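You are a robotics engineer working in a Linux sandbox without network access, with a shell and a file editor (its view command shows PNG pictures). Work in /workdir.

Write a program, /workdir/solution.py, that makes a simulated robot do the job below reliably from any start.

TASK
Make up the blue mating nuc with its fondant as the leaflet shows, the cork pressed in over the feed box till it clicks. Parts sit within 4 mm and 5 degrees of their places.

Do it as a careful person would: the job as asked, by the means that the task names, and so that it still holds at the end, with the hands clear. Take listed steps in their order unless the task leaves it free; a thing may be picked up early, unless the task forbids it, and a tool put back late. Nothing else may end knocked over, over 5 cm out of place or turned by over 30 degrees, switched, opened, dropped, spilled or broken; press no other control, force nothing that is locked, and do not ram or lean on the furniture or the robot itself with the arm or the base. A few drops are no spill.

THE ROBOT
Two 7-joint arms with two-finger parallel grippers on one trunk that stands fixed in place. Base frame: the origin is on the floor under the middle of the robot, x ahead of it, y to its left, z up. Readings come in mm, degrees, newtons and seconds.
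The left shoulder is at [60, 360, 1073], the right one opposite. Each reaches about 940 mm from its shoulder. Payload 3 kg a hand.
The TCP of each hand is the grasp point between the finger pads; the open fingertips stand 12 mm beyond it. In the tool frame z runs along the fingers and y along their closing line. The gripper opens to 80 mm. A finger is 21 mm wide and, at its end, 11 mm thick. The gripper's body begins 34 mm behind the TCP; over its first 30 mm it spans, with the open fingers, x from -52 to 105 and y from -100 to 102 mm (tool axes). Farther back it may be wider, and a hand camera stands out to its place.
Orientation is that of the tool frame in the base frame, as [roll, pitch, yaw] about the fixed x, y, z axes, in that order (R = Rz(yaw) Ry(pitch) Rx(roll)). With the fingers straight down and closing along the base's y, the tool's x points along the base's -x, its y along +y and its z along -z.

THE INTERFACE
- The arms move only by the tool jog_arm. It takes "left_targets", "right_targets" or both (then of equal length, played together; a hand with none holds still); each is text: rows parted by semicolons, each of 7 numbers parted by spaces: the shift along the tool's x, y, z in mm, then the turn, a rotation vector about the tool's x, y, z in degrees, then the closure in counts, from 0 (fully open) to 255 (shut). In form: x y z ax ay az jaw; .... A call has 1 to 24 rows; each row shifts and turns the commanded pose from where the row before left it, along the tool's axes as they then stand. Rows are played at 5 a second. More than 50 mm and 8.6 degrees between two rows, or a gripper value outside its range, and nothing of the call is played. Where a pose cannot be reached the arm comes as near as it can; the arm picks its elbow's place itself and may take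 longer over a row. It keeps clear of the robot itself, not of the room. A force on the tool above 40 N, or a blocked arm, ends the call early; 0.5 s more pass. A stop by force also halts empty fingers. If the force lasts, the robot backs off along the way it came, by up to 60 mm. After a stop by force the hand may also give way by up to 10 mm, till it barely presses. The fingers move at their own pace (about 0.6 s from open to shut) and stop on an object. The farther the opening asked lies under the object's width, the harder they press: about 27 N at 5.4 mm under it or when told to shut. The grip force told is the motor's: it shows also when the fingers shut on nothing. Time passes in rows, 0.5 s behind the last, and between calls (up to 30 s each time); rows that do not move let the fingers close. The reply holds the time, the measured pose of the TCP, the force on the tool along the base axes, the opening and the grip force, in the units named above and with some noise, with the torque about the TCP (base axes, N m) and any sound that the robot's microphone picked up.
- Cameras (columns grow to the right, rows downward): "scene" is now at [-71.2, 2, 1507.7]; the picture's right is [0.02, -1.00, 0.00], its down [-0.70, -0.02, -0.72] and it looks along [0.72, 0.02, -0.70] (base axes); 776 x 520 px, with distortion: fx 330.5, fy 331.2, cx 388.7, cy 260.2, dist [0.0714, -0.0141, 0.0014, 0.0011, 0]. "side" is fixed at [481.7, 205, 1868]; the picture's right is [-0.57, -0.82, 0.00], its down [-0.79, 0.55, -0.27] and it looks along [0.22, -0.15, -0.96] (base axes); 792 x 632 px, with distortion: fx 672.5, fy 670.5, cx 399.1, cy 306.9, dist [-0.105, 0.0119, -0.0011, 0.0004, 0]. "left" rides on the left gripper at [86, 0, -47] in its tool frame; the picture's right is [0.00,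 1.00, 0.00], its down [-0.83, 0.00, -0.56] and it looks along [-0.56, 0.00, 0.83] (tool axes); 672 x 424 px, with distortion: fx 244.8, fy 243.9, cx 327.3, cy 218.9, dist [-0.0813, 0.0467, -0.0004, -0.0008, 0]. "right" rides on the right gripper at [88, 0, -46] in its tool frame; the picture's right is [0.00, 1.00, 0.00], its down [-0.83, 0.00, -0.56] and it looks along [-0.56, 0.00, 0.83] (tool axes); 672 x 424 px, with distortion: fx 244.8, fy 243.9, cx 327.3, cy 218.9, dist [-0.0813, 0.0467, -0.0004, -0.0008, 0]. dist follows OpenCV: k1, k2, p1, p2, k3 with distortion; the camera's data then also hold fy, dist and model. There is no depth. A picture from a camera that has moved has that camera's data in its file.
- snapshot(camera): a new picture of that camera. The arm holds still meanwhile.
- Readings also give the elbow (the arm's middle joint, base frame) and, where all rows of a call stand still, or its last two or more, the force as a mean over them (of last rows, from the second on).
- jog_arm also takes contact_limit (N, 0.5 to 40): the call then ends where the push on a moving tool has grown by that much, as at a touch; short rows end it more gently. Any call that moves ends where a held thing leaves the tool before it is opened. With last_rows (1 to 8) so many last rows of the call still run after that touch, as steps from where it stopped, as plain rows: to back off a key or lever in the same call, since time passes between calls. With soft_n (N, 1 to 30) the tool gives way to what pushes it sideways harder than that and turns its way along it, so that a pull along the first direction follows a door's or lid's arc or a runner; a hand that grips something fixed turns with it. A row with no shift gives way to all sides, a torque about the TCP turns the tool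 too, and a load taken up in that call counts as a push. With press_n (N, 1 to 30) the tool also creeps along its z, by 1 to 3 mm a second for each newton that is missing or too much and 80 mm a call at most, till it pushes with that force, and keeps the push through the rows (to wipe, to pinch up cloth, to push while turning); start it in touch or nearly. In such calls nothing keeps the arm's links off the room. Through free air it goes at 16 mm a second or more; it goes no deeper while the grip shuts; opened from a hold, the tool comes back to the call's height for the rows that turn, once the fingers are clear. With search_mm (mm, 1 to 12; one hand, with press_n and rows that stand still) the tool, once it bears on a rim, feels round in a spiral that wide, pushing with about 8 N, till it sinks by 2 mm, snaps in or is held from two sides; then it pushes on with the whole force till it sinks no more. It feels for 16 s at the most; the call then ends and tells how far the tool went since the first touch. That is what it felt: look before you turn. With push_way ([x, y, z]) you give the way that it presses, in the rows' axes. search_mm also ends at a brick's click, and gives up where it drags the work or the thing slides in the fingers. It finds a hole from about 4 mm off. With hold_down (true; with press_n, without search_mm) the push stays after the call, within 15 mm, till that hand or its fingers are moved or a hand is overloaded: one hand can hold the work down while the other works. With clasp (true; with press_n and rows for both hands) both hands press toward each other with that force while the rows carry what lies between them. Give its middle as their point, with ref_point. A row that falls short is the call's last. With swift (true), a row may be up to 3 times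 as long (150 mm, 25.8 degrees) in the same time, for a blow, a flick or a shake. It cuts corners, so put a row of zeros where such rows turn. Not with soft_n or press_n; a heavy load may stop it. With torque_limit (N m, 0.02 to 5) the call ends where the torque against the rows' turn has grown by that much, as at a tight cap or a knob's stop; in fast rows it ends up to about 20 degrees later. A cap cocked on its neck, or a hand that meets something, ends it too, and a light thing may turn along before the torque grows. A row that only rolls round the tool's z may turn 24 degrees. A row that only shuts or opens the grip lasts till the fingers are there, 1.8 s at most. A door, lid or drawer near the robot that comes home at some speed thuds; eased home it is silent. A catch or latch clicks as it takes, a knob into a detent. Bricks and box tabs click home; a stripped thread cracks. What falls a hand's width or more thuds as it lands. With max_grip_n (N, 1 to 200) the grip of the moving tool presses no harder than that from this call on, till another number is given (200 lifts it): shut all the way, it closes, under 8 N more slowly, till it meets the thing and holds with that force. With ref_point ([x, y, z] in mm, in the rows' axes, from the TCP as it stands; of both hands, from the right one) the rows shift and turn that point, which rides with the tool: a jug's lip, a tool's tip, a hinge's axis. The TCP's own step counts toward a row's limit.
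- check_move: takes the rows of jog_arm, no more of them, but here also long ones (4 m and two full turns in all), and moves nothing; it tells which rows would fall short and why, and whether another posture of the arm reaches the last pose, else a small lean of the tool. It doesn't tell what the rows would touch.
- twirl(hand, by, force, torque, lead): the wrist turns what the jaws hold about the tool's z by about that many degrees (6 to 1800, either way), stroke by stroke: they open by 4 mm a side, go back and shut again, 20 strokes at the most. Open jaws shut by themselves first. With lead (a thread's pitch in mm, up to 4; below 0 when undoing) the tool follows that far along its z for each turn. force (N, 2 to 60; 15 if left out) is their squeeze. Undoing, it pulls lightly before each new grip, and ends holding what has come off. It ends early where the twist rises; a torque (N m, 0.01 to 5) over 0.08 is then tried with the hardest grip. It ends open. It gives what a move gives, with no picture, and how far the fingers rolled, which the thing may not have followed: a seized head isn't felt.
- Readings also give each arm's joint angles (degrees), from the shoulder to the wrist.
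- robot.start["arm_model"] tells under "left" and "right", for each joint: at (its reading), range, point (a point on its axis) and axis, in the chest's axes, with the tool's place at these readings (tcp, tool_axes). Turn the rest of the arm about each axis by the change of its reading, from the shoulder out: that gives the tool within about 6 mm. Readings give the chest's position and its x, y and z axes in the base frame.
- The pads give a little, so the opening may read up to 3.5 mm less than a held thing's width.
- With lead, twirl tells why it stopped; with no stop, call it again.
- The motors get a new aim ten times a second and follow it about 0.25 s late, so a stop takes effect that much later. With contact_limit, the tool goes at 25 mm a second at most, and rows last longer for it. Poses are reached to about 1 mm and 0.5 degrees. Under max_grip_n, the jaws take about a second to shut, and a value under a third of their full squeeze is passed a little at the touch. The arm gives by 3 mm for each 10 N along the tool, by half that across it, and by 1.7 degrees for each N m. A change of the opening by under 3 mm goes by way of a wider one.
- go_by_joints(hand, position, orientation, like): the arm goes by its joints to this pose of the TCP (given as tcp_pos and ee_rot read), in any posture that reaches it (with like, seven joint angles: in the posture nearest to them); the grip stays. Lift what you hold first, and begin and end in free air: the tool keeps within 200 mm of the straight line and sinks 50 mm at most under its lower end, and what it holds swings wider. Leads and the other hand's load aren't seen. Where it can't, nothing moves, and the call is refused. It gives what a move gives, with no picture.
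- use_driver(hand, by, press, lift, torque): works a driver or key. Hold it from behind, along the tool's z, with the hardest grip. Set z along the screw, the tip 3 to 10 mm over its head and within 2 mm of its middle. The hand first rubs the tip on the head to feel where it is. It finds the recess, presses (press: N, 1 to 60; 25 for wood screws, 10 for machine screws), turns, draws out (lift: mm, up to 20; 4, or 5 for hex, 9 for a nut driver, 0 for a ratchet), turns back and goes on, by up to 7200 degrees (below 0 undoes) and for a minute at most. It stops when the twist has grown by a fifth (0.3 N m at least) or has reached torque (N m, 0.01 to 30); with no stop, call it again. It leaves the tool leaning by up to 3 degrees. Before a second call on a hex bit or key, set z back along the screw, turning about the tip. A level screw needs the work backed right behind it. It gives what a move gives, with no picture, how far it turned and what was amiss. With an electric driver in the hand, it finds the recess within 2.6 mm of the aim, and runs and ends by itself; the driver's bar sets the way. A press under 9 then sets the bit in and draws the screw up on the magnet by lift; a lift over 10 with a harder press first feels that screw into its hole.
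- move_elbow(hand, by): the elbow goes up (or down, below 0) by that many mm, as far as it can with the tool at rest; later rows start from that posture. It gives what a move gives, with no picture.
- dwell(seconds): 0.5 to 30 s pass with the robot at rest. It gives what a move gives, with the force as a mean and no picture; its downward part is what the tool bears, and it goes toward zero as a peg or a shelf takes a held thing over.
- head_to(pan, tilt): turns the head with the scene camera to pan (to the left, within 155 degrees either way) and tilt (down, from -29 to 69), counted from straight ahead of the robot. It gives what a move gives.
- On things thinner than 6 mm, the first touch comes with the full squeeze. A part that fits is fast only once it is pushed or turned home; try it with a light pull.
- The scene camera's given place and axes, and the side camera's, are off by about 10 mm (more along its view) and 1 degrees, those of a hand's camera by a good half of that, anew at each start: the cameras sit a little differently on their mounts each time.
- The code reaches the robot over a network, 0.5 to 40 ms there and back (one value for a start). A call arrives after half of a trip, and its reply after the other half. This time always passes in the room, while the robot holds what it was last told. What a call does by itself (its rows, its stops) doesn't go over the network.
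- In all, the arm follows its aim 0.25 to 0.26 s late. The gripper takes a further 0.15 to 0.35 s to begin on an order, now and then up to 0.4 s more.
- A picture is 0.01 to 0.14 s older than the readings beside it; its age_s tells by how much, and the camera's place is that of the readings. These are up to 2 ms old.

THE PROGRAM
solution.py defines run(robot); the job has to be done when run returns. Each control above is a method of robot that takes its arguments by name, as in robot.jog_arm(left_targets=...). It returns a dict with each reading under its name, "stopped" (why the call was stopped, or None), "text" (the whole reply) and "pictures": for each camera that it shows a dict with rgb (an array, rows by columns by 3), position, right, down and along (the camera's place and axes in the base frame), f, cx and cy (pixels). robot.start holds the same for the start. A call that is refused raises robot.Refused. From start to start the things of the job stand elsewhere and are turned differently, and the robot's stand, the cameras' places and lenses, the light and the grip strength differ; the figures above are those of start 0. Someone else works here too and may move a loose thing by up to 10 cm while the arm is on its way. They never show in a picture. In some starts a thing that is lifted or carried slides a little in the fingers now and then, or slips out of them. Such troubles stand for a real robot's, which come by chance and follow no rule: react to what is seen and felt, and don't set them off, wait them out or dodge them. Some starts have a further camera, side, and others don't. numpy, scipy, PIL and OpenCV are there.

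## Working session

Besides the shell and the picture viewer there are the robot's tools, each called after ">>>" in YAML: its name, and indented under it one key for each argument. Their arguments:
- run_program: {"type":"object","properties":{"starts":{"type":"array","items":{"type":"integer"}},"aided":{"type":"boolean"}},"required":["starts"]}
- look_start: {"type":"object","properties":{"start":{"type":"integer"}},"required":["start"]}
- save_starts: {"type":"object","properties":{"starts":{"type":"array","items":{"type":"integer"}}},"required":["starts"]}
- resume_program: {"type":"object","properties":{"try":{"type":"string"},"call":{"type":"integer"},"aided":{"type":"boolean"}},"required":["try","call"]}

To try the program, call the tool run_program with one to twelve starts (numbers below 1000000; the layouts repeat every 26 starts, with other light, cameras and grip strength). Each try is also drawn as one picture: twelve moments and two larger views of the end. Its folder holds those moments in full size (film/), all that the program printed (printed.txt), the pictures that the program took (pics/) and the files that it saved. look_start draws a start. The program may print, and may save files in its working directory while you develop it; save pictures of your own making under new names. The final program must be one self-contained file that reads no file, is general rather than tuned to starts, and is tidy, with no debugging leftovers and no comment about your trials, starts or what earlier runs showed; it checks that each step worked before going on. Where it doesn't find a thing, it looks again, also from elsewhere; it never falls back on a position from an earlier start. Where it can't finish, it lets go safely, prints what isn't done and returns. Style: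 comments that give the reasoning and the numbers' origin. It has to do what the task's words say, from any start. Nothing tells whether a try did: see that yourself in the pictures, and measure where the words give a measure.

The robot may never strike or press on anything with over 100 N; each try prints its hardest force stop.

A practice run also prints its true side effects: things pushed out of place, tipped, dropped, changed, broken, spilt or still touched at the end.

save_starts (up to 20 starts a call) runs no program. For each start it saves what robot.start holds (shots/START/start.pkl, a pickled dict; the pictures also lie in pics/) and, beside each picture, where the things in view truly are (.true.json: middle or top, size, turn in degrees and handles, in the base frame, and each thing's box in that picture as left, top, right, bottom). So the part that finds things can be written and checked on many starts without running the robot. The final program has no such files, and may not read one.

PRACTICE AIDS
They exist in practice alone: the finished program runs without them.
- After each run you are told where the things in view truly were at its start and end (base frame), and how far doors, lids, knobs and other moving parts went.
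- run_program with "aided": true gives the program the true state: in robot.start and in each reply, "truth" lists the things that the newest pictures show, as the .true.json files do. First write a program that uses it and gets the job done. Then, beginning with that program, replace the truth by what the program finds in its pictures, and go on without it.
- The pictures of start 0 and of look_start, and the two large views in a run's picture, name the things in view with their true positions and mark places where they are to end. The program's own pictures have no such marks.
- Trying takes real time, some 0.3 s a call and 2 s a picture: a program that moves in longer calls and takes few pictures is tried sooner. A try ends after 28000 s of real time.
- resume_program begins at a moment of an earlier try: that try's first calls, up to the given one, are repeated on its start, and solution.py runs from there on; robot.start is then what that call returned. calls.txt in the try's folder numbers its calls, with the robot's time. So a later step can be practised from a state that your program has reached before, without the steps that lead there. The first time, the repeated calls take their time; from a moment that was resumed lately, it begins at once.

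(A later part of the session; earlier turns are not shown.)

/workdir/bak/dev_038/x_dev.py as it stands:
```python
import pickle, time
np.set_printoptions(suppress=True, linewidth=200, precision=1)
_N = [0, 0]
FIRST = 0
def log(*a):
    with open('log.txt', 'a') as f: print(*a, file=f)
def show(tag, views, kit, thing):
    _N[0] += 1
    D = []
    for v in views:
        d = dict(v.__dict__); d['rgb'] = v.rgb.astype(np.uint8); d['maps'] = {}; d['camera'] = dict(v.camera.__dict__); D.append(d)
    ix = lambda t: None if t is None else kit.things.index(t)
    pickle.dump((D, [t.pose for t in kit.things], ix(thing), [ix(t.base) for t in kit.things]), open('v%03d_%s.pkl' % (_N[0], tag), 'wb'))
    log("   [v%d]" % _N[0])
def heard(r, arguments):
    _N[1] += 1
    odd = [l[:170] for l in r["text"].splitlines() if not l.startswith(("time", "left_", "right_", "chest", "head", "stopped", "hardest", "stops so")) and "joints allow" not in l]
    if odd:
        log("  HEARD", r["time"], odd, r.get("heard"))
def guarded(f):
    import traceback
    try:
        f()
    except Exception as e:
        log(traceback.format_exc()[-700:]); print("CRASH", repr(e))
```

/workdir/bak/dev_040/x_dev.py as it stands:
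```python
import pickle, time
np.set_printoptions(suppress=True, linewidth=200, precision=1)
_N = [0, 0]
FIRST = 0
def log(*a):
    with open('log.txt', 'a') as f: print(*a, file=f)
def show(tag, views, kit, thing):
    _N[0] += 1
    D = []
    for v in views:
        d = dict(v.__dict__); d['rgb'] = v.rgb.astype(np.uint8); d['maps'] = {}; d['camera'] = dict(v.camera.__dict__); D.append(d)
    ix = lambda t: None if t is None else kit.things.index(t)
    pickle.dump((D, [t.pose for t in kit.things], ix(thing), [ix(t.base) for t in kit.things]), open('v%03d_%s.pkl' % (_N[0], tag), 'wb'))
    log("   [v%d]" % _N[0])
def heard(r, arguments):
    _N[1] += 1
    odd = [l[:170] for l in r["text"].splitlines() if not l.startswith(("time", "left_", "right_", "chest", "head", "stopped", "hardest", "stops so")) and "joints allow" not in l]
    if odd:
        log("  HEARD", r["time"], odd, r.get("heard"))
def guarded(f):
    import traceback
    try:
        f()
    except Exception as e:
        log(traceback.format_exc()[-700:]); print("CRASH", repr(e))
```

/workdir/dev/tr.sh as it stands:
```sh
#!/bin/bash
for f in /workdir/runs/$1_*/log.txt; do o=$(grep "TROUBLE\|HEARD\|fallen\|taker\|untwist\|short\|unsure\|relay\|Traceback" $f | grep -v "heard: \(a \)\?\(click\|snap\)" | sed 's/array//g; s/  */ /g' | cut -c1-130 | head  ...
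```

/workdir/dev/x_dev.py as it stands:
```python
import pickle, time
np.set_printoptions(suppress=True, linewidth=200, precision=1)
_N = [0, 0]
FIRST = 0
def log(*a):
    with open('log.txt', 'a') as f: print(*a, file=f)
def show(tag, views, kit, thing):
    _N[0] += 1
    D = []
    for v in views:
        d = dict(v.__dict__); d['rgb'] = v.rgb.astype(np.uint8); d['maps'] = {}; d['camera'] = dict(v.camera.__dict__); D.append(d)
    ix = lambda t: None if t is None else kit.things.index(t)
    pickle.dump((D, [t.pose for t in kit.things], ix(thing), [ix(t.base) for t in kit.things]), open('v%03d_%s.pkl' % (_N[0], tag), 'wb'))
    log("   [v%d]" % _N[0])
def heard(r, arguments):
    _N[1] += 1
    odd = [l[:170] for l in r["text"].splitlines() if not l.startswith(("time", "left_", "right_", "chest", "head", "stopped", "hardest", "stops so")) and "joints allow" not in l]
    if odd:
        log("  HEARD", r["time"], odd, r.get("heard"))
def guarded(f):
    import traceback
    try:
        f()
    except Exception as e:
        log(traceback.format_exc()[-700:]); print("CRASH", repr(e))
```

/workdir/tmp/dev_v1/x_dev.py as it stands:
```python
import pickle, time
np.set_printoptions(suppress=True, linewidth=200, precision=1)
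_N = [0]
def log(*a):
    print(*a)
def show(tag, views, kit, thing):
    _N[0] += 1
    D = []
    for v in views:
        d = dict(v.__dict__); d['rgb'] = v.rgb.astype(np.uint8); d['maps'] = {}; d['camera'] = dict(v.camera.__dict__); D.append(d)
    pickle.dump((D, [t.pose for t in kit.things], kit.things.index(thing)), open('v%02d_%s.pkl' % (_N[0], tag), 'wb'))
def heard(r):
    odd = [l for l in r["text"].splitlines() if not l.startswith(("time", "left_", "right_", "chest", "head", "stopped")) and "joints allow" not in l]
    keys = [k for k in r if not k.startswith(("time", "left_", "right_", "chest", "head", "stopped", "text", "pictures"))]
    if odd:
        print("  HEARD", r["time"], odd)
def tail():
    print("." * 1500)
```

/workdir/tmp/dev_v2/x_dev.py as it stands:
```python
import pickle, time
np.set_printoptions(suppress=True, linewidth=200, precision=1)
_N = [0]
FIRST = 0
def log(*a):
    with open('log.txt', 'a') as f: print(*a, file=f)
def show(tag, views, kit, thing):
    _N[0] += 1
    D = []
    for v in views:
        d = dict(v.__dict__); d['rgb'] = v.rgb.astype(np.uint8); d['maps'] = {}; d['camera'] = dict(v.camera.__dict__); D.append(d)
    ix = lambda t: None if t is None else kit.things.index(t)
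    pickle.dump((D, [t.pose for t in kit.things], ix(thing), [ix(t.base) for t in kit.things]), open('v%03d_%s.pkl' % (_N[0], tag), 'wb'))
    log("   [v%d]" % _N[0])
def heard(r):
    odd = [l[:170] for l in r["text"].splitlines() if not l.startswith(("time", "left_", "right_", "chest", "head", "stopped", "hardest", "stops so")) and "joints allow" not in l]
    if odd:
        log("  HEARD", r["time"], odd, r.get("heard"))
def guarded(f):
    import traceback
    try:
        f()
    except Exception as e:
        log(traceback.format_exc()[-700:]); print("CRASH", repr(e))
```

```bash
cd /workdir; mkdir -p bak/dev_041; cp dev/p*.py dev/x_dev.py bak/dev_041; export OMP_NUM_THREADS=1; bash dev/tr.sh 041 | head -120; wc -l dev/p*.py dev/x_dev.py
```

```text
== /workdir/runs/041_start204/log.txt
TROUBLE roof the arm does not get there t 610.9
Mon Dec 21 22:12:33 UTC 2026
    13 dev/p0_head.py
   210 dev/p1_geom.py
   219 dev/p2_parts.py
   336 dev/p3_vision.py
   247 dev/p4_robot.py
   162 dev/p5_find.py
   120 dev/p5b_fallen.py
   171 dev/p6_plan.py
   671 dev/p7_job.py
    25 dev/x_dev.py
  2174 total
```

```bash
cd /workdir; ls runs/041_start204 | head -30; grep -n -i "stop" runs/041_start204/log.txt | cut -c1-260 | head -40
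```

```text
calls.txt
film
film.png
log.txt
pics
printed.txt
solution.py
v001_stock.pkl
v002_take.pkl
v003_take.pkl
v004_hold.pkl
v005_done.pkl
v006_take.pkl
v007_take.pkl
v008_hold.pkl
v009_done.pkl
v010_take.pkl
v011_take.pkl
v012_hold.pkl
v013_hold.pkl
v014_done.pkl
v015_take.pkl
v016_take.pkl
v017_hold.pkl
v018_done.pkl
v019_take.pkl
v020_take.pkl
v021_hold.pkl
v022_done.pkl
v023_take.pkl
62:  STOP left row 7 (left hand): the force on the tool changed by as much [808.1 157.7 843.9] goal [809.8 159.  843.6] [-0.5, 0.3, 0.1]
82:  STOP left row 6 (left hand): the force on the tool changed by as much [622.1  35.3 917.4] goal [621.3  34.7 916.4] [0.0, 0.2, 0.1]
104:  STOP left row 6 (left hand): the force on the tool changed by as much [633.7 117.9 852.5] goal [631.1 118.8 848.2] [0.4, 0.2, 1.3]
141:  STOP right row 8 (right hand): the force on the tool changed by as muc [628.3  79.7 839.9] goal [629.5  79.9 835.1] [0.2, -0.3, -3.0]
149:  STOP right row 11 (right hand): the force on the tool changed by as mu [626.1  78.9 854. ] goal [625.   79.  847.9] [0.8, 0.1, 0.9]
176:  STOP right row 10 (right hand): the force on the tool changed by as mu [605.8  78.  853.8] goal [607.4  79.7 848.4] [0.0, 0.5, 1.2]
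270:  STOP right row 3 (right hand): the force on the tool changed by as muc [694.9  63.3 878.6] goal [693.3  62.3 876.4] [0.1, 0.3, -0.6]
289:  STOP right row 3 (right hand): the force on the tool changed by as muc [630.   79.7 878.4] goal [630.7  80.  875.6] [0.0, -0.9, -0.8]
296:  STOP right row 11 (right hand): the force on the tool changed by as mu [632.2  79.5 891.4] goal [631.5  78.2 887.6] [0.3, 0.3, 0.3]
309:  STOP left row 2 (left hand): the force on the tool passed its limit a [921.8 405.  813.2] goal [917.2 407.1 794.5] [0.4, -0.6, 3.1]
310:  STOP left row 2 (left hand): the force on the tool passed its limit a [922.6 404.4 812.6] goal [915.8 408.5 771.5] [-0.2, -1.7, 5.8]
311:  STOP left row 3 (left hand): the force on the tool passed its limit a [923.9 405.2 813.1] goal [916.8 406.8 785. ] [0.7, 0.2, 4.7]
324:  STOP left row 9 (left hand): the force on the tool changed by as much [870.7 393.5 790.9] goal [869.7 393.1 784.2] [0.0, 0.0, 0.9]
345:  STOP left row 6 (left hand): the force on the tool changed by as much [638.  149.7 904.2] goal [638.2 150.4 902.2] [-0.3, 0.7, -1.7]
```

```bash
cd /workdir; sed -n 296,350p runs/041_start204/log.txt | cut -c1-260; cat runs/041_start204/printed.txt | tail -5
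```

```text
  STOP right row 11 (right hand): the force on the tool changed by as mu [632.2  79.5 891.4] goal [631.5  78.2 887.6] [0.3, 0.3, 0.3]
  pressed -1.0 [-3.5, -1.6, 15.6] 1
  at left 596.5 [650. 269. 979.   0. -30. -96.] [   0.   16.    1.  113.   35.   59. -115.]
  fits [88]
 placed [-0.3 -1.3 -1.1 -0.1  0.1 -0. ] 0.89
   [v58]
STEP inner cover t 596.5
  fits [99 31 29 22]
 placed [-1.6 -0.3 -0.  -0.1  0.1  0.1] 1.0
   [v59]
STEP roof t 596.5
 slide left [20.8 66.8  0. ] [ 920.   406.   786.9    0.    25.  -162.7]
  at left 604.8 [ 920.  406.  817.    0.   25. -163.] [  -3.   71.    1.   49.  -12.   36. -157.]
  STOP left row 2 (left hand): the force on the tool passed its limit a [921.8 405.  813.2] goal [917.2 407.1 794.5] [0.4, -0.6, 3.1]
  STOP left row 2 (left hand): the force on the tool passed its limit a [922.6 404.4 812.6] goal [915.8 408.5 771.5] [-0.2, -1.7, 5.8]
  STOP left row 3 (left hand): the force on the tool passed its limit a [923.9 405.2 813.1] goal [916.8 406.8 785. ] [0.7, 0.2, 4.7]
  settle 5 [ -3.3   0.8 -13.9] [ 1.1 -1.3 -0.1]
TROUBLE roof the arm does not get there t 610.9
  at right 615.2 [ 620. -660. 1060.    0.    0.   90.] [  -2.   17.  -29.  100.    9.   65. -124.]
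  at left 618.4 [ 654.  280. 1112.   -0.   34. -180.] [  -5.   -5.   12.  131.   -9.   20. -165.]
  at right 622.0 [ 654. -280. 1112.    0.   34.  180.] [  20.   -6.  -13.  131.  -14.   21. -161.]
  found nuc [636.3 148.9 -95.7] 0.66
  found roof [897.9 460.3 107.4] 0.95
  found frame stand [674.6 445.8  91.6] 0.8
  found slotted block [808.2 106.6  87.4] 0.88
   [v60]
 slide left [-27.   42.1   0. ] [870.3 394.  787.3   0.  -20.   17.4]
  at left 631.9 [870. 394. 817.   0. -20.  17.] [ 5. 60. -9. 71.  4. 31. 16.]
  STOP left row 9 (left hand): the force on the tool changed by as much [870.7 393.5 790.9] goal [869.7 393.1 784.2] [0.0, 0.0, 0.9]
  at left 649.0 [ 654.  280. 1112.   -0.   34. -180.] [  -2.   -6.    9.  131.  -10.   21. -164.]
  at right 650.2 [ 654. -280. 1112.    0.   34.  180.] [  20.   -6.  -12.  131.  -15.   21. -160.]
  found nuc [636.8 149.  -95.9] 0.86
  found roof [869.  425.5 107.2] 0.93
  found frame stand [670.1 443.6  88.8] 0.77
  found slotted block [808.2 106.8  87.4] 0.9
   [v61]
 plan left [867.7 426.2 792.9   5.   -5.  -73. ] open 36 price 8.7
  at left 655.3 [868. 426. 969.   5.  -5. -73.] [ -7.  57.   3.  47.   1.  71. -79.]
   [v62]
  see roof [-0.2 -0.   0. ] 0.67
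   [v63]
  see roof [-0.7 -0.  -0.1] 0.49
 grip 20.2 20 36.1 [0.4, -0.4, 2.4]
  at left 667.9 [637. 150. 954.  -0.  -5. -96.] [  4.  19.  16. 113.  -0.  48. -77.]
  at right 671.9 [617. -41. 987.   0. -30.  84.] [ 23.  16.   3. 115.  41.  39. -88.]
 held [-0.4 -0.1  0.1  0.6 -0.1 -0. ] 0.17
  see nuc [-0.7 -0.4  0.1] 0.81
   [v64]
  settle 3 [-0.4  0.7 -0.6] [ 0.1  0.1 -0. ]
  STOP left row 6 (left hand): the force on the tool changed by as much [638.  149.7 904.2] goal [638.2 150.4 902.2] [-0.3, 0.7, -1.7]
  down 0.0 [0.3 0.4 0.2] [-0.3, 0.7, -1.7] 19.7
  fits [55 22  6  8]
 placed [-0.4 -0.6 -0.1 -0.1 -0.  -0. ] 0.55
   [v65]
  at left 690.7 [ 620.  660. 1060.    0.    0.  -90.] [ -23.   16.   -6.  100.    2.   65. -119.]
The nuc is made up.
```

```bash
cd /workdir; cat dev/p7_job.py
```

```text
# ---------------------------------------------------------------------------
# The job
# ---------------------------------------------------------------------------
class Step:
    """A part and its seat in the frame of its host.

    mouths are the heights over the seat at which it enters an opening, and play is how far from
    the seat it can come to rest. It is let go over the point beside the seat that is given as entry,
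    and the opened fingers leave by way of parting; both are in the axes of the seat.
    """

    def __init__(self, thing, host, local, mouths, play=1.5, entry=(0, 0), parting=(0, 0)):
        self.thing, self.host, self.local, self.mouths, self.play = thing, host, local, mouths, play
        self.aside, self.parting = shift(*entry), np.array(parting)

    @property
    def seat(self):
        return self.host.pose @ self.local

    @property
    def entry(self):
        return self.seat @ self.aside

    @property
    def goal(self):
        """The seat, the way round that the part lies."""
        return self.thing.nearest_twin(self.seat, self.thing.pose)

    def miss(self):
        return self.thing.shape.apart(self.thing.pose, self.goal)

    def within_sliding(self):
        """Whether the part lies level on its seat, or so near it that the fingertips can slide it there."""
        off = six_of(inverse(self.goal) @ self.thing.pose)
        level = abs(off[2]) < 3.5 and norm(off[3:5]) < 4
        return level and abs(off[5]) < 20 and norm(off[:2]) < (55 if self.thing.presses else 4)

    def fulfilled(self):
        """Whether the part sits within the 4 mm and 5 degrees that the task allows, less a margin for the cameras."""
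        middle = shift(*self.thing.shape.middle)
        off = six_of(inverse(self.goal @ middle) @ self.thing.pose @ middle)
        return norm(off[:3]) < 3.6 and (norm(off[3:]) < 4.5 or self.thing.shape is CORK)


def parking(thing, local, **details):
    """The step that puts a plate or a frame into one of its berths."""
    return Step(thing, thing.holder, local, [thing.holder.shape.size[2] - local[2, 3]], **details)


class Job:
    def __init__(self, robot):
        self.rig, self.kit = Rig(robot), Kit()
        self.survey = []  # the latest pictures of the whole bench
        self.fresh = False  # whether nothing has been moved since they were taken
        self.shunned = set()  # grips that have failed
        self.held = None  # the plan of the part that is in a hand
        self.doubts = {}  # what to report about parts that are in place but perhaps not quite right

    # -- Moving about --------------------------------------------------------
    def route(self, arm, goal, load):
        """The way to goal over the top of everything; load are the corners of a held thing in the tool frame."""
        way = [arm.aim, goal]
        if norm((arm.coordinates(arm.aim) - arm.coordinates(goal))[3:]) > 30:
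            # Far out there is no reach to spare for turning the hand, so it turns nearer in.
            way[1:1] = [arm.drawn_in(end, 720) for end in way]
            # Leaning by over 52 degrees, it would sweep through poses that the wrist cannot take, so it turns while straight.
            if max(end[2, 2] for end in way) > -0.61:
                way[2:2] = [tool(end[:3, 3], arm.coordinates(end)[5]) for end in way[1:3]]
        # A load that is turned over on the way may hang lower there than at either end.
        hang = min((load @ pose[2, :3]).min(initial=0) for pose in arm.path(way, 45))
        return [raised(pose, max(0.0, self.kit.cruise - pose[2, 3] - min(hang, (HAND @ pose[2, :3]).min()))) for pose in way]

    def travel(self, arm, goal, load=np.zeros((0, 3)), make_way=True):
        """Go to goal by that route, with the other arm out of the way, and check that the hand got there."""
        outline = np.vstack([HAND, load])
        # The forearms lead back to their own shoulders, so the arms are clear while the hands keep their order along y.
        mine = arm.sign * goal[1, 3] - np.linalg.norm((outline @ goal[:3, :3].T)[:, :2], axis=1).max()
        if make_way and mine < (arm.sign * apply(arm.other.pose, HAND)[:, 1]).max() + 50:
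            self.stand_aside(arm.other)
        for _ in range(3):
            if norm((arm.aim - arm.pose)[:3, 3]) > 3:
                arm.aim = arm.pose  # each push leaves the two apart by what the arm gave
            if arm.twisted:
                arm.go(raised(self.route(arm, goal, load)[0], 70), rest=2)  # going by the joints, the hand may sink 50 mm
                arm.untwist()
            if not arm.go(*self.route(arm, goal, load), goal, rest=2):
                raise Trouble("the part slipped out" if len(load) and not arm.holding else "the arm was stopped")
            log("  at", arm.side, self.rig.last["time"], arm.coordinates(goal).round(), np.round(arm.reading("joint angles")))  # dev
            arm.tidy_elbow()
            off = six_of(inverse(goal) @ arm.pose)
            if norm(off[:3]) < 10 and norm(off[3:]) < 4:
                return
            log("  short", off, arm.reading("joint angles"))  # dev
            # The shoulder may have run into its stop, from which it is freed close in.
            aloft = self.route(arm, goal, load)[0]
            arm.go(aloft, arm.drawn_in(aloft, 480), rest=2)
            arm.tidy_elbow()
        raise Trouble("the arm does not get there")

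    def stand_aside(self, arm):
        self.travel(arm, tool([620, 660 * arm.sign, 1060], -90 * arm.sign), make_way=False)

    def look_from(self, arm, eye, yaw, lean):
        self.travel(arm, arm.eased(camera_at(np.array(eye, float), yaw, lean)))
        return arm.snapshot()

    def watch(self, arm, step):
        """Put the arm's camera beside the seat, low enough to see under the hand that works there."""
        seat = step.seat
        yaw = -90 * arm.sign + (heading(self.kit.nuc.pose) + 45) % 90 - 45  # square to the nuc, from the arm's own side
        back = -turn(z=yaw)[:3, 0]
        # The watching fingers reach 105 mm ahead of their camera; that leaves 85 between the hands.
        eye = seat[:3, 3] + back * (190 + max(100, ((apply(arm.other.pose, HAND) - seat[:3, 3]) @ back).max()))
        eye[2] = max(seat[2, 3] + step.mouths[0] + step.thing.shape.size[2] + 45, self.kit.cruise + 60)
        self.travel(arm, arm.eased(camera_at(eye, yaw, -30)), make_way=False)

    # -- Taking stock --------------------------------------------------------
    def overview(self):
        """From 460 mm up, a picture in front of each shoulder shows all of the bench within reach."""
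        return [self.look_from(arm, [700, 280 * arm.sign, TABLE + 460], 180, 34) for arm in self.rig.arms]

    def other_views(self):
        """Nearer pictures, from places that see past whatever hid a thing from the overview."""
        places = (600, 120, 25), (780, 400, 34), (600, 480, 25), (780, 100, 34)
        for (x, y, lean), arm in itertools.product(places, self.rig.arms):
            yield self.look_from(arm, [x, y * arm.sign, TABLE + 360], 180, lean)

    def views_round(self, arm, point):
        """Three pictures of a place from 300 mm over the bench, or 180 over a high place, each from another side."""
        over = shift(point[0], point[1], max(TABLE + 300, point[2] + 180))
        # Beyond the shoulder's line the wrist does not turn so far, and the three sides turn outward with the arm.
        outward = max(0.0, np.degrees(np.arctan2(arm.sign * point[1] - 360, point[0] - 150))) * arm.sign
        self.stand_aside(arm.other)
        return [self.look_from(arm, apply(over @ turn(z=outward), eye), outward + yaw, lean)
                for eye, yaw, lean in (([40, 0, 0], 180, 25), ([0, 80 * arm.sign, 0], -90 * arm.sign, 0), ([-80, 0, 0], 0, 0))]

    def calibrate(self):
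        """Find the nuc, and measure on it how the cameras sit."""
        nuc = self.kit.nuc
        self.survey = self.overview()
        for view in self.survey:
            view.camera.grey = view.bench_colour()
        for view in itertools.chain(self.survey, self.other_views()):
            # Before this the edges are a few pixels off, so a lower credit has to do.
            pose, worth = find(self.kit, nuc, [view], None)
            log("nuc", pose is not None and six_of(pose), round(worth, 2))  # dev
            if worth > 0.4:
                close = [view for arm in self.rig.arms for view in self.views_round(arm, pose[:3, 3])]
                pose = calibrate(close, NUC, pose)
                # Its outline is the same end for end; only now do its notches and slots tell which end is which.
                pose = calibrate(close, NUC, max(pose, pose @ turn(z=180), key=lambda way: support(close, NUC, way)))
                log("cal", six_of(pose), [six_of(a.camera.error) for a in self.rig.arms], min(support([v], NUC, pose) for v in close))  # dev
                if min(support([view], NUC, pose) for view in close) > 0.7:
                    nuc.pose = pose
                    return
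        raise Trouble("the nuc is not to be seen")

    def take_stock(self):
        """Find in the survey everything that is not yet built in."""
        kit = self.kit
        last = {thing: thing.pose for thing in kit.things if not thing.placed}
        for thing in kit.things[1:]:
            if not thing.placed:
                thing.pose = thing.base = None
        for thing, pose in last.items():
            if thing.astray is None and not self.seek(thing, self.survey, pose) and not thing.grips and pose is not None:
                thing.pose = pose  # hidden as it may be, it is still in the way
        if NUC.apart(kit.nuc.pose, last[kit.nuc]) < 5:
            kit.relocate(kit.nuc, last[kit.nuc])  # it has not moved, and close views placed it better
        self.fresh = True
        show("stock", self.survey, kit, kit.nuc)  # dev

    def resurvey(self):
        self.survey = self.overview()
        self.take_stock()

    def seek(self, thing, views, last=None):
        kit = self.kit
        pose, worth = find(kit, thing, views, last)
        log("  found", thing.name, pose is not None and six_of(pose)[[0, 1, 5]], round(worth, 2))  # dev
        if worth > SEEN:
            kit.relocate(thing, pose)
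        for held in kit.known:
            if held.base is None and (berth := berth_of(held, held.pose)) is not None:
                held.base = held.holder
                if held is not thing:
                    held.pose = fit_in_berth(views, held, berth, kit.around(held))
        return worth > SEEN

    def search(self, *things):
        """Look from elsewhere for those of the things that the survey did not show."""
        views = self.other_views()
        while missing := [thing for thing in things if thing.pose is None]:
            if (view := next(views, None)) is None:
                raise Trouble(f"the {missing[0].name} is not to be seen")
            for thing in missing:
                self.seek(thing, [view])

    def track_down(self, step):
        """Find a part that is astray: look from all round at the likeliest place, till close views bear it out."""
        kit, thing, views, looked = self.kit, step.thing, list(self.survey), []
        places = [thing.astray + way for way in ([0, 0, 0], [0, 170, 0], [0, -170, 0], [150, 0, 0])]

        def new(place):
            return all(norm((place - spot)[:2]) > 90 for spot in looked)

        for _ in range(5):
            thing.pose, worth = find_fallen(kit, thing, views)
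            log("  fallen", thing.pose is not None and (apply(thing.pose, thing.shape.middle), thing.pose[2, :3] * 100), round(worth, 2))  # dev
            if looked:
                # A part that fell into its seat shows too little there for that search.
                pose, seated = pose_near_seat(kit, thing, step.entry, step.play, views[2:])
                if seated > max(worth, 0.4) and np.any(tints(views, thing, pose, kit.around(thing)) > 0.5):
                    thing.pose, worth = pose, seated
            if worth > 0.4:
                outline = apply(thing.pose, corners([thing.shape.bounds]))
                places.insert(0, np.r_[outline.mean(0)[:2], outline[:, 2].max()])
                if worth > SEEN - 0.05 and not new(places[0]):
                    show("fallen", views, kit, thing)  # dev
                    if step.within_sliding():
                        thing.base, thing.astray = step.host, None
                    return
            for place in itertools.islice(filter(new, places), 1):
                looked.append(place)
                views += self.views_round(self.rig.arms[int(place[1] < 0)], place)
        thing.pose = None
        raise Lost(f"the {thing.name} has fallen and is not to be seen")

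    # -- Taking a part -------------------------------------------------------
    def stance(self, thing):
        """The pose in which a thing is gripped: the fingers straighten a plate that leans in its slot."""
        return upright(thing.pose) if thing.base is self.kit.block else thing.pose

    def planner(self, thing, start=None):
        """A planner for the thing as it lies, or as it would stand upright at start."""
        grips = thing.grips + (thing.spare_grips if start is None and thing.astray is not None else [])
        start = self.stance(thing) if start is None else start
        return Planner(self.rig.arms, self.kit, thing, start, [grip for grip in grips if grip not in self.shunned])

    def confirm(self, thing, view):
        """Check in a close view that a thing and its neighbours are where they were, and note its exact pose."""
        kit = self.kit
        # The hand that takes a plate sees it edge-on, so there the block has to tell.
        anchor = kit.block if thing.base is kit.block else thing
        show("take", [view], kit, thing)  # dev
        # One view does not place a fallen part better than those from all round did.
        if not in_place(kit, anchor, [view], 0 if thing.astray is None else 3) or shifted(kit, anchor, [view]):
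            if thing.astray is None and not thing.placed:
                self.seek(anchor, [view])  # a close view may tell more than the next survey
            raise Trouble(f"the {anchor.name} is not where it was")
        for other in kit.known:
            near = other.base is None and norm((other.pose - thing.pose)[:2, 3]) < 300
            if near and not self.fresh and gone(kit, other, view):
                raise Trouble(f"the {other.name} is not where it was")

    def approach(self, arm, thing, grip):
        """Bring the hand to 45 mm over a grip on the thing, looking from cruising height and from there."""
        def standoff():
            across = (self.stance(thing) @ grip.hold)[:3, 1]
            way = UP - across * across[2]  # along the faces that it pinches, which slant on a thing that leans
            return shift(*45 * way / norm(way)) @ self.stance(thing) @ grip.take

        self.travel(arm, raised(standoff(), max(5, self.kit.cruise - thing.pose[2, 3] - 45)))
< truncated lines 264-377 >
....take(plan)
                self.set_down(plan, place @ plan.twin)
                return True
        return False

    def free_vent(self):
        """The tall excluder keeps the hand from the vent beside it, so it moves over to the block's far slot.

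        There its top has 7 mm of play, and the hand needs that too: the parting finger tips it outward.
        """
        kit = self.kit
        far = max(kit.excluder.berths, key=lambda berth: norm((kit.block.pose @ berth - kit.vent.pose)[:3, 3]))
        self.accomplish(parking(kit.excluder, far, parting=(np.sign(far[0, 3]) * 8, 0)))

    # -- Putting it down -----------------------------------------------------
    def carry(self, plan, pose):
        self.travel(plan.arm, pose @ inverse(plan.hold), apply(plan.hold, corners([plan.thing.shape.bounds])))

    def let_go(self, plan, pose, parting=(0, 0, 0)):
        arm = plan.arm
        arm.set_opening(plan.grip.width + RELEASE)
        self.held, plan.thing.pose = None, pose
        if pose[2, 2] > 0.995:
            plan.thing.astray = None
        if any(parting):
            arm.go(shift(*parting) @ arm.aim, step=2, rest=3)
        arm.go(raised(arm.aim, 60), step=20, rest=2)

    def set_down(self, plan, pose):
        """Lower a held thing to pose or till it touches, and leave it there."""
        self.carry(plan, raised(pose, 25))
        down = pose @ inverse(plan.hold)
        last = headroom(down, hand_boxes(plan.grip.width + RELEASE), self.kit.around())
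        plan.arm.shift_to(raised(down, last or -1), step=3, contact_limit=3)
        self.let_go(plan, pose)

    def put_back(self, plan):
        if (berth := berth_of(plan.thing, plan.origin)) is not None:
            plan.twin = inverse(berth) @ plan.thing.nearest_twin(berth, plan.origin)
            with contextlib.suppress(Trouble):
                self.insert(plan, parking(plan.thing, inverse(plan.thing.holder.pose) @ berth))
        if self.held and plan.arm.holding:
            self.set_down(plan, plan.origin)

    def free_hands(self):
        if self.held and self.held.arm.holding:
            self.put_back(self.held)
        if self.held:
            self.held.thing.lose(self.held.arm.pose[:3, 3])
            self.held = None
        for arm in self.rig.arms:
            if arm.opening == 0:
                arm.set_opening(min(80, arm.width + RELEASE))

    def measure(self, plan, step):
        """See with both cameras where the host stands and how the part hangs in the fingers."""
        kit, arm, thing = self.kit, plan.arm, step.thing
        views = [arm.snapshot(), arm.other.snapshot()]
        thing.pose = pose_in_hand(kit, thing, arm.pose, plan.grip, views)
        plan.hold = inverse(arm.pose) @ thing.pose
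        # Cover and roof hide the rim, which is what places the nuc best.
        found = in_place(kit, step.host, views, 4 if thing in kit.lids else 0)
        show("hold", views, kit, thing)  # dev
        thing.pose = None
        if not found:
            raise Trouble(f"the {step.host.name} is not where it was")

    def lower(self, plan, step, offset):
        """Ease the part into its seat, as far as the fingers have room. False if it caught on a rim."""
        arm, foot = plan.arm, plan.hold[:3, 3]
        seated = step.entry @ shift(*offset) @ plan.twin @ inverse(plan.hold)
        last = headroom(seated, hand_boxes(plan.grip.width + RELEASE), self.kit.around())
        # A part that has slid in the fingers touches down early. Well under the last rim, that is taken for its floor.
        low_enough = seated[2, 3] + last + (np.clip(step.mouths[-1] - 4, 3, 12) if step.mouths[-1] else 12)
        for mouth in step.mouths:
            # It stops 3 mm over each opening that it enters or is let fall into, to line up.
            over = max(mouth + 3, last)
            if not arm.shift_to(raised(seated, over), foot, step=5, contact_limit=10):
                return arm.pose[2, 3] < low_enough
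            arm.settle(raised(seated, over), foot, (0.45, 0.7, 1.2), step.seat[:3, :3])
            if over > last and not arm.go(raised(arm.aim, max(-7, last - over)), step=1.5, contact_limit=4):
                return arm.pose[2, 3] < low_enough
        left = arm.pose[2, 3] - seated[2, 3] - last
        if left < 10 or arm.go(raised(arm.aim, 8 - left), step=5, contact_limit=12):
            left = arm.pose[2, 3] - seated[2, 3] - (last or -2)
            if left > 1:
                arm.go(raised(arm.aim, -left), step=1.5, contact_limit=3)
        log("  down", round(last, 1), apply(inverse(step.entry), (arm.pose @ plan.hold)[:3, 3]), arm.reading("ft_force"), arm.width)  # dev
        return arm.pose[2, 3] < low_enough

    def insert(self, plan, step):
        arm = plan.arm

        def over():
            return raised(step.entry @ plan.twin, step.mouths[0] + 20)

        self.carry(plan, over())
        self.watch(arm.other, step)
        # Should it catch although freshly measured, it is tried a little to each side.
        for offset in ((0, 0), (0, 0), (0.8, 0), (-0.8, 0), (0, 1.2), (0, -1.2), (1.6, 0), (-1.6, 0)):
            if arm.holding:
                self.measure(plan, step)
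            down = arm.holding and self.lower(plan, step, offset)
            if not arm.holding:
                raise Trouble("the part slipped out")
            if down:
                self.let_go(plan, step.entry @ plan.twin, step.seat[:3, :2] @ step.parting)
                return
            arm.shift_to(over() @ inverse(plan.hold), step=15, rest=2)
        raise Trouble("it does not go in")

    def press(self, step):
        """Push the cork home with the shut fingertips: with 15 N, or up to 30 N while no click has been heard."""
        arm = self.rig.nearest(step.seat)
        touch = tool(apply(step.seat, [0, 0, CORK.bounds[1, 2]]), arm.coordinates(arm.aim)[5]) @ shift(z=-TIP)
        arm.opening = 0
        self.travel(arm, raised(touch, 40))
        arm.settle(raised(touch, 10))
        arm.go(raised(arm.aim, -14), step=1.5, contact_limit=3)
        # The arm gives 3 mm for each 10 N, so each step adds about 5 N.
        while arm.reading("ft_force")[2] < (15 if self.rig.clicks else 30) and arm.aim[2, 3] > touch[2, 3] - 18:
            if not arm.go(raised(arm.aim, -2), rest=2):
                break
        log("  pressed", round(arm.pose[2, 3] - touch[2, 3], 1), arm.reading("ft_force"), self.rig.clicks)  # dev
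        proud = arm.pose[2, 3] - touch[2, 3] > 2
        arm.go(raised(touch, 60), step=20, rest=2)
        arm.set_opening(40)
        if proud and not self.rig.clicks:
            step.thing.lose(touch[:3, 3])  # it may be the wrong way up
            raise Trouble("the cork does not go home")
        self.watch(arm.other, step)

    # -- Checking ------------------------------------------------------------
    def inspect(self, step):
        """See where the part has come to rest: by the hand over it and the watching one, else from all round."""
        kit, thing, worth = self.kit, step.thing, 0.0
        arm = self.rig.nearest(thing.pose)
        if norm((arm.pose - thing.pose)[:3, 3]) < 260:
            views = [arm.snapshot(), arm.other.snapshot()]
            pose, worth = pose_near_seat(kit, thing, upright(thing.pose), step.play, views)
        if worth < 0.35:
            log("  unsure", round(worth, 2))  # dev
            views = self.views_round(arm, thing.pose[:3, 3])
            pose, worth = pose_near_seat(kit, thing, upright(thing.pose), step.play, views)
        thing.pose, thing.base = pose, step.host if pose[2, 3] < step.seat[2, 3] + 4 else None
        log(" placed", six_of(inverse(step.goal @ shift(*thing.shape.middle)) @ pose @ shift(*thing.shape.middle)), round(worth, 2))  # dev
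        show("done", views, kit, thing)  # dev
        # No rim guides the cover, so it could lie anywhere along the nuc.
        if worth < 0.3 or (thing is kit.cover and shifted(kit, thing, views)):
            thing.lose(pose[:3, 3])
            raise Trouble(f"the {thing.name} is not to be seen at its seat")

    def draw_straight(self, step):
        """Pinch the cover's rim and draw it to its place, without lifting it. Gives the arm, or None if neither gets at it."""
        if not (plan := self.planner(step.thing).to(step.goal)):
            return None
        arm = plan.arm
        arm.opening = plan.opening
        self.approach(arm, step.thing, plan.grip)
        self.grasp(plan, step.thing.pose)
        arm.shift_to(step.goal @ plan.grip.take, step=2, rest=2)
        arm.settle(step.goal @ plan.grip.take)
        self.kit.relocate(step.thing, step.goal)
        self.let_go(plan, step.thing.pose)
        return arm

    def push_straight(self, step):
        """Slide a fondant block to its place by its top, where alone there is room. Gives the arm, or None."""
        arm, press = plan_slide(self.rig.arms, self.kit, step.thing, step.goal) or (None, None)
        if arm:
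            self.slide(step.thing, step.goal, arm, press)
        return arm

    def align(self, step):
        """Move a part that lies loose on its seat till its corners are within 2 mm of their places."""
        straighten = self.draw_straight if step.thing is self.kit.cover else self.push_straight
        for tries in range(4):
            if step.miss() < (2 if tries < 2 else 3) or not (arm := straighten(step)):
                break
            self.watch(arm.other, step)
            self.inspect(step)

    # -- The steps -----------------------------------------------------------
    def bring(self, step):
        """Take the part to its seat; False if it was only moved to where that will be easier."""
        kit, thing = self.kit, step.thing
        self.search(thing)
        planner = self.planner(thing)
        plan = planner.to(step.entry, 60)
        if not plan and thing is kit.vent and thing.base is kit.excluder.base is kit.block:
            self.free_vent()
            plan = self.planner(thing).to(step.entry)
        price = plan.price if plan else np.inf
        on_bench = abs(thing.pose[2, 3] - TABLE) < 3 and thing.pose[2, 2] > 0.995
        if price > 13 and thing in kit.lids and on_bench and planner.prices.min() > 8:
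            if self.draw_nearer(step, 9) or self.draw_nearer(step, price - 4):
                return False
        if price > 14 and thing.astray is not None and (handover := plan_handover(kit, planner, step.entry)):
            plan = self.hand_over(*handover, step)
        elif price > 20 and self.relay(step):
            return False
        elif plan:
            self.take(plan)
        else:
            self.shunned.clear()  # they deserve another try if there is nothing else
            raise Trouble(f"no hand gets at the {thing.name}")
        self.rig.clicks = 0
        self.insert(plan, step)
        return True

    def attempt(self, step):
        thing = step.thing
        self.search(step.host)
        if thing.astray is not None:
            self.track_down(step)
        if not (thing.placed or self.bring(step)):
            self.resurvey()
            return False
        self.inspect(step)
        if thing.base is step.host and step.play > 3:
            self.align(step)
        if thing is self.kit.cork and thing.placed:
            self.press(step)
            self.inspect(step)
        return thing.base is step.host

    def accomplish(self, step):
        """Try till the part sits. After any trouble the hands are emptied and the whole bench is looked over again."""
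        thing, troubled, last = step.thing, False, step.seat
        for tries in range(8):
            last = last if thing.pose is None else thing.pose
            try:
                if troubled:
                    self.free_hands()
                    if tries >= 3 and not thing.placed and thing.astray is None:
                        thing.lose(last[:3, 3])  # it may have been knocked over, and only seem to stand
                    self.resurvey()
                    troubled = False
                if self.attempt(step):
                    return
            except Trouble as trouble:
                log("TROUBLE", thing.name, trouble, "t", self.rig.last["time"])  # dev
                troubled, reason = True, trouble
        raise reason if troubled else Trouble(f"the {thing.name} does not stay on its seat")

    def steps(self):
        """The leaflet's steps in their order."""
        kit, nuc = self.kit, self.kit.nuc
        yield Step(kit.gate, nuc, shift(GATE_X, 0, 8), [112])
        yield Step(kit.vent, nuc, shift(VENT_X, 0, 50), [70])
        yield Step(kit.excluder, nuc, shift(EXCLUDER_X, 0, FLOOR), [RIM - FLOOR])
        yield Step(kit.feed_box, nuc, shift(FEED_X, 0, FLOOR), [RIM - FLOOR])
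        # Only in the middle of the feed box can the fingers follow a block down. The second has
        # to fall the last 35 mm beside the first and may jostle it, so that is looked at again.
        first = Step(kit.fondant[0], nuc, shift(FEED_X, 23.5, 16), [RIM - 16], 9, (0, -23.5))
        yield first
        yield Step(kit.fondant[1], nuc, shift(FEED_X, -23.5, 16), [RIM - 16], 9, (0, -1))
        yield first
        for frame, x in zip(kit.frames, FRAME_XS[::-1]):
            yield Step(frame, nuc, shift(x, 0, 25), [95, 11])
        cover = Step(kit.cover, nuc, shift(z=RIM), [0], 9)
        yield cover
        yield Step(kit.cork, kit.cover, shift(HOLE_X, 0, 0), [5])
        yield cover  # nothing but friction holds it while the cork is pressed
        yield Step(kit.roof, nuc, shift(z=111), [30, 9], 3)

    def build(self):
        self.calibrate()
        self.take_stock()
        with contextlib.suppress(Trouble):  # what stays hidden may show once other parts are out of the way
            self.search(*self.kit.things)
        for step in itertools.islice(self.steps(), FIRST, None):
            log("STEP", step.thing.name, "t", self.rig.last["time"])  # dev
            self.accomplish(step)
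            self.doubts.pop(step.thing, None)
            if step.thing.placed and not step.fulfilled():
                self.doubts[step.thing] = f"The {step.thing.name} may sit more than 4 mm or 5 degrees from its place."
            elif step.thing is self.kit.cork and not self.rig.clicks:
                self.doubts[step.thing] = "The cork was pressed in, but no click was heard."

    def run(self):
        faults = Trouble, Lost, self.rig.robot.Refused
        try:
            self.build()
        except faults as fault:
            print(f"Stopped: {fault}.")
        for tidy in (self.free_hands, *(functools.partial(self.stand_aside, arm) for arm in self.rig.arms)):
            with contextlib.suppress(*faults):
                tidy()
        undone = [thing.name for thing in self.kit.things if thing.grips and not thing.placed]
        print(f"Not in place: {', '.join(undone)}." if undone else "The nuc is made up.", *self.doubts.values())


def run(robot):
    guarded(Job(robot).run)  # dev
```

View /workdir/runs/041_start204/film.png

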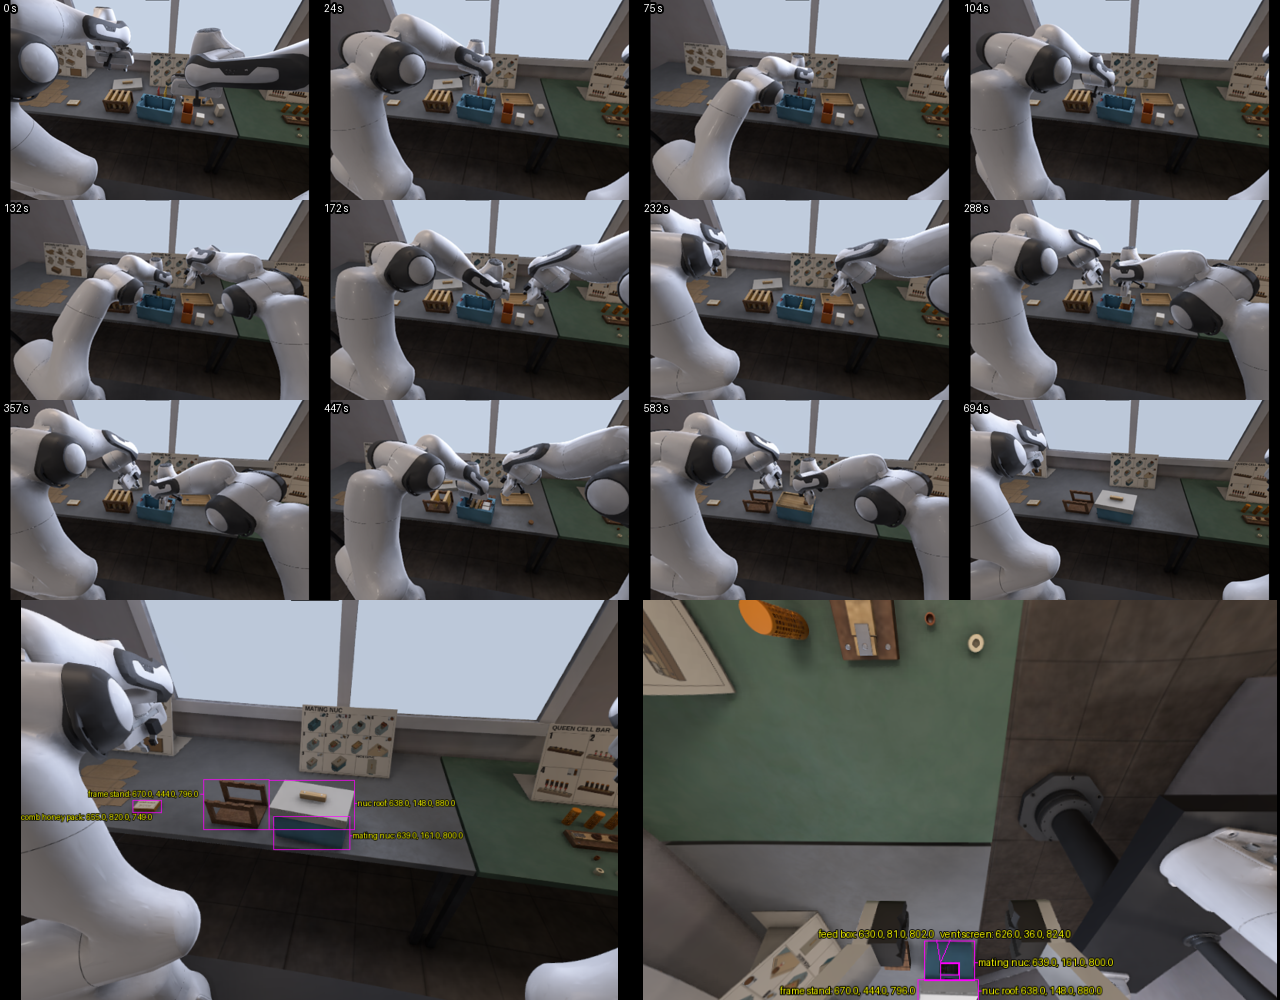

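```bash
cd /workdir; sed -n 258,380p dev/p7_job.py
```

```text
        def standoff():
            across = (self.stance(thing) @ grip.hold)[:3, 1]
            way = UP - across * across[2]  # along the faces that it pinches, which slant on a thing that leans
            return shift(*45 * way / norm(way)) @ self.stance(thing) @ grip.take

        self.travel(arm, raised(standoff(), max(5, self.kit.cruise - thing.pose[2, 3] - 45)))
        self.confirm(thing, arm.snapshot())
        # The plan took the elbow to be up; hanging sideways, it brings the forearm down on what stands between.
        if not forearm_free(arm, self.stance(thing) @ grip.take, self.kit.around(thing), 20, arm.elbow):
            arm.raise_elbow()
            if not forearm_free(arm, self.stance(thing) @ grip.take, self.kit.around(thing), 8, arm.elbow):
                raise Trouble("there is no room for the forearm")
        if not arm.go(standoff(), step=25, rest=2):
            raise Trouble("the arm was stopped")
        self.confirm(thing, arm.snapshot())
        self.fresh = False

    def grasp(self, plan, pose):
        """Feel in from close by and shut the fingers on a thing that has that pose."""
        arm, goal = plan.arm, pose @ plan.grip.take
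        if arm.shift_to(goal, step=5, contact_limit=5):
            arm.settle(goal)
        elif (goal - arm.pose)[:3, 3] @ goal[:3, 2] > 3:
            raise Trouble("the fingers met something")
        arm.set_opening(0)
        log(" grip", arm.width, plan.grip.width, arm.reading("grasp_force"), arm.reading("ft_force"))  # dev
        # The pads give by up to 3.5 mm; a grip that has yet to swing in line reads wider.
        if not arm.holding or not -4 < arm.width - plan.grip.width < 5:
            raise Trouble("the fingers missed it")

    def take(self, plan):
        thing, arm = plan.thing, plan.arm
        log(" plan", arm.side, arm.coordinates(self.stance(thing) @ plan.grip.take), "open", plan.opening, "price", round(plan.price, 1))  # dev
        arm.opening = plan.opening
        self.shunned.add(plan.grip)
        self.approach(arm, thing, plan.grip)
        plan.origin = self.stance(thing)
        self.grasp(plan, plan.origin)
        self.held, thing.pose, thing.base = plan, None, None
        if not (arm.go(raised(arm.aim, 30), step=10) and arm.holding):
            raise Trouble("it did not come up")
        self.shunned.discard(plan.grip)

    def hand_over(self, giver, pose, step):
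        """Pick a part up as it lies and hold it out to the other hand, which takes it by its top. Gives that hand's plan."""
        kit, thing, arm = self.kit, giver.thing, giver.arm.other
        places = list(itertools.islice(free_places(kit, thing, self.survey), 40)) or [upright(thing.pose)]
        self.take(giver)
        self.stand_aside(arm)
        self.carry(giver, pose)
        for measured in (False, True):
            if not (taker := plan_taking_over(kit, giver, pose, step.entry)):
                raise Trouble(f"the other hand does not get at the {thing.name}")
            arm.opening = taker.opening
            log(" taker", arm.side, arm.coordinates(pose @ taker.grip.take), "price", round(taker.price, 1))  # dev
            self.travel(arm, pose @ taker.grip.take @ shift(z=-150), make_way=False)
            if not giver.arm.holding:
                raise Trouble("the part slipped out")
            if not measured:
                views = [giver.arm.snapshot(), arm.snapshot()]
                pose = pose_in_hand(kit, thing, giver.arm.pose, giver.grip, views)
                giver.grip = Grip(giver.grip.take, inverse(pose) @ giver.arm.pose, giver.grip.width, 0)
                thing.pose = pose; show("pass", views, kit, thing); thing.pose = None  # dev
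        try:
            arm.go(pose @ taker.grip.take @ shift(z=-35), step=25, rest=2)
            self.grasp(taker, pose)
            taker.origin = min(places, key=lambda place: arm.strain(place @ taker.grip.hold))
            self.held, arm = taker, giver.arm
        finally:
            # Whichever hand is not to keep it lets go and draws straight back.
            arm.set_opening(min(80, arm.width + RELEASE))
            arm.go(arm.aim @ shift(z=-160), step=25, rest=2)
        return taker

    def slide(self, thing, goal, arm, press):
        """Drag a thing to goal with the fingertips pressed on it: the rubber holds it better than its floor does."""
        log(" slide", arm.side, six_of(inverse(thing.pose) @ goal)[[0, 1, 5]], arm.coordinates(thing.pose @ press.take))  # dev
        arm.opening = press.width
        touch = thing.pose @ press.take
        self.travel(arm, raised(touch, 30))
        arm.settle(raised(touch, 12))
        if arm.go(raised(arm.aim, -18), step=1.5, contact_limit=2):
            raise Trouble(f"the {thing.name} is not where it was")
        # The bench holds nearly as well as the rubber, which creeps there unless it presses hard and moves briskly.
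        force, pace = (7, 1.3) if thing.placed else (14, 12)
        push = {"press_n": force, "push_way": list(-arm.aim[2, :3])}
        arm.go(rest=4, **push)
        end = upright(goal) @ inverse(upright(thing.pose)) @ arm.aim
        end[2, 3] = arm.aim[2, 3]
        arm.go(end, step=pace, rest=3, **push)
        arm.go(raised(arm.aim, 8), step=4, rest=0)
        arm.go(raised(arm.aim, 60), step=20, rest=2)
        self.kit.relocate(thing, goal)
        self.fresh = False

    def draw_nearer(self, step, price):
        """Slide a lid that is hard to reach to where a hand takes it for under that price. False if there is no such place."""
        kit, thing = self.kit, step.thing
        others = kit.around(thing)
        for length, angle in itertools.product(range(30, 160, 20), (180, 155, 205, 130, 230, 105, 255, 80, 280)):
            way = turn(z=angle)[:3, 0]
            poses = [shift(*way * part) @ thing.pose for part in range(10, length + 1, 10)]
            # It may start close to a neighbour, but not come closer.
            margin = min(10, room(thing.pose, thing.shape.boxes, others))
            if all(room(pose, thing.shape.boxes, others) > margin for pose in poses):
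                goal = poses[-1]
                if self.planner(thing, goal).to(step.entry, price) and (means := plan_slide(self.rig.arms, kit, thing, goal)):
                    self.slide(thing, goal, *means)
                    return True
        return False

    def relay(self, step):
        """Set the part down where a hand can take it on to its seat. False if there is no such place."""
        thing, planner = step.thing, self.planner(step.thing)
        if thing.holder or planner.prices.min() == np.inf:
            return False
        for place in itertools.islice(free_places(self.kit, thing, self.survey), 60):
            if (plan := planner.to(place, 25)) and self.planner(thing, place).to(step.entry, 12):
                log(" relay", six_of(place))  # dev
                self.take(plan)
                self.set_down(plan, place @ plan.twin)
                return True
        return False
```

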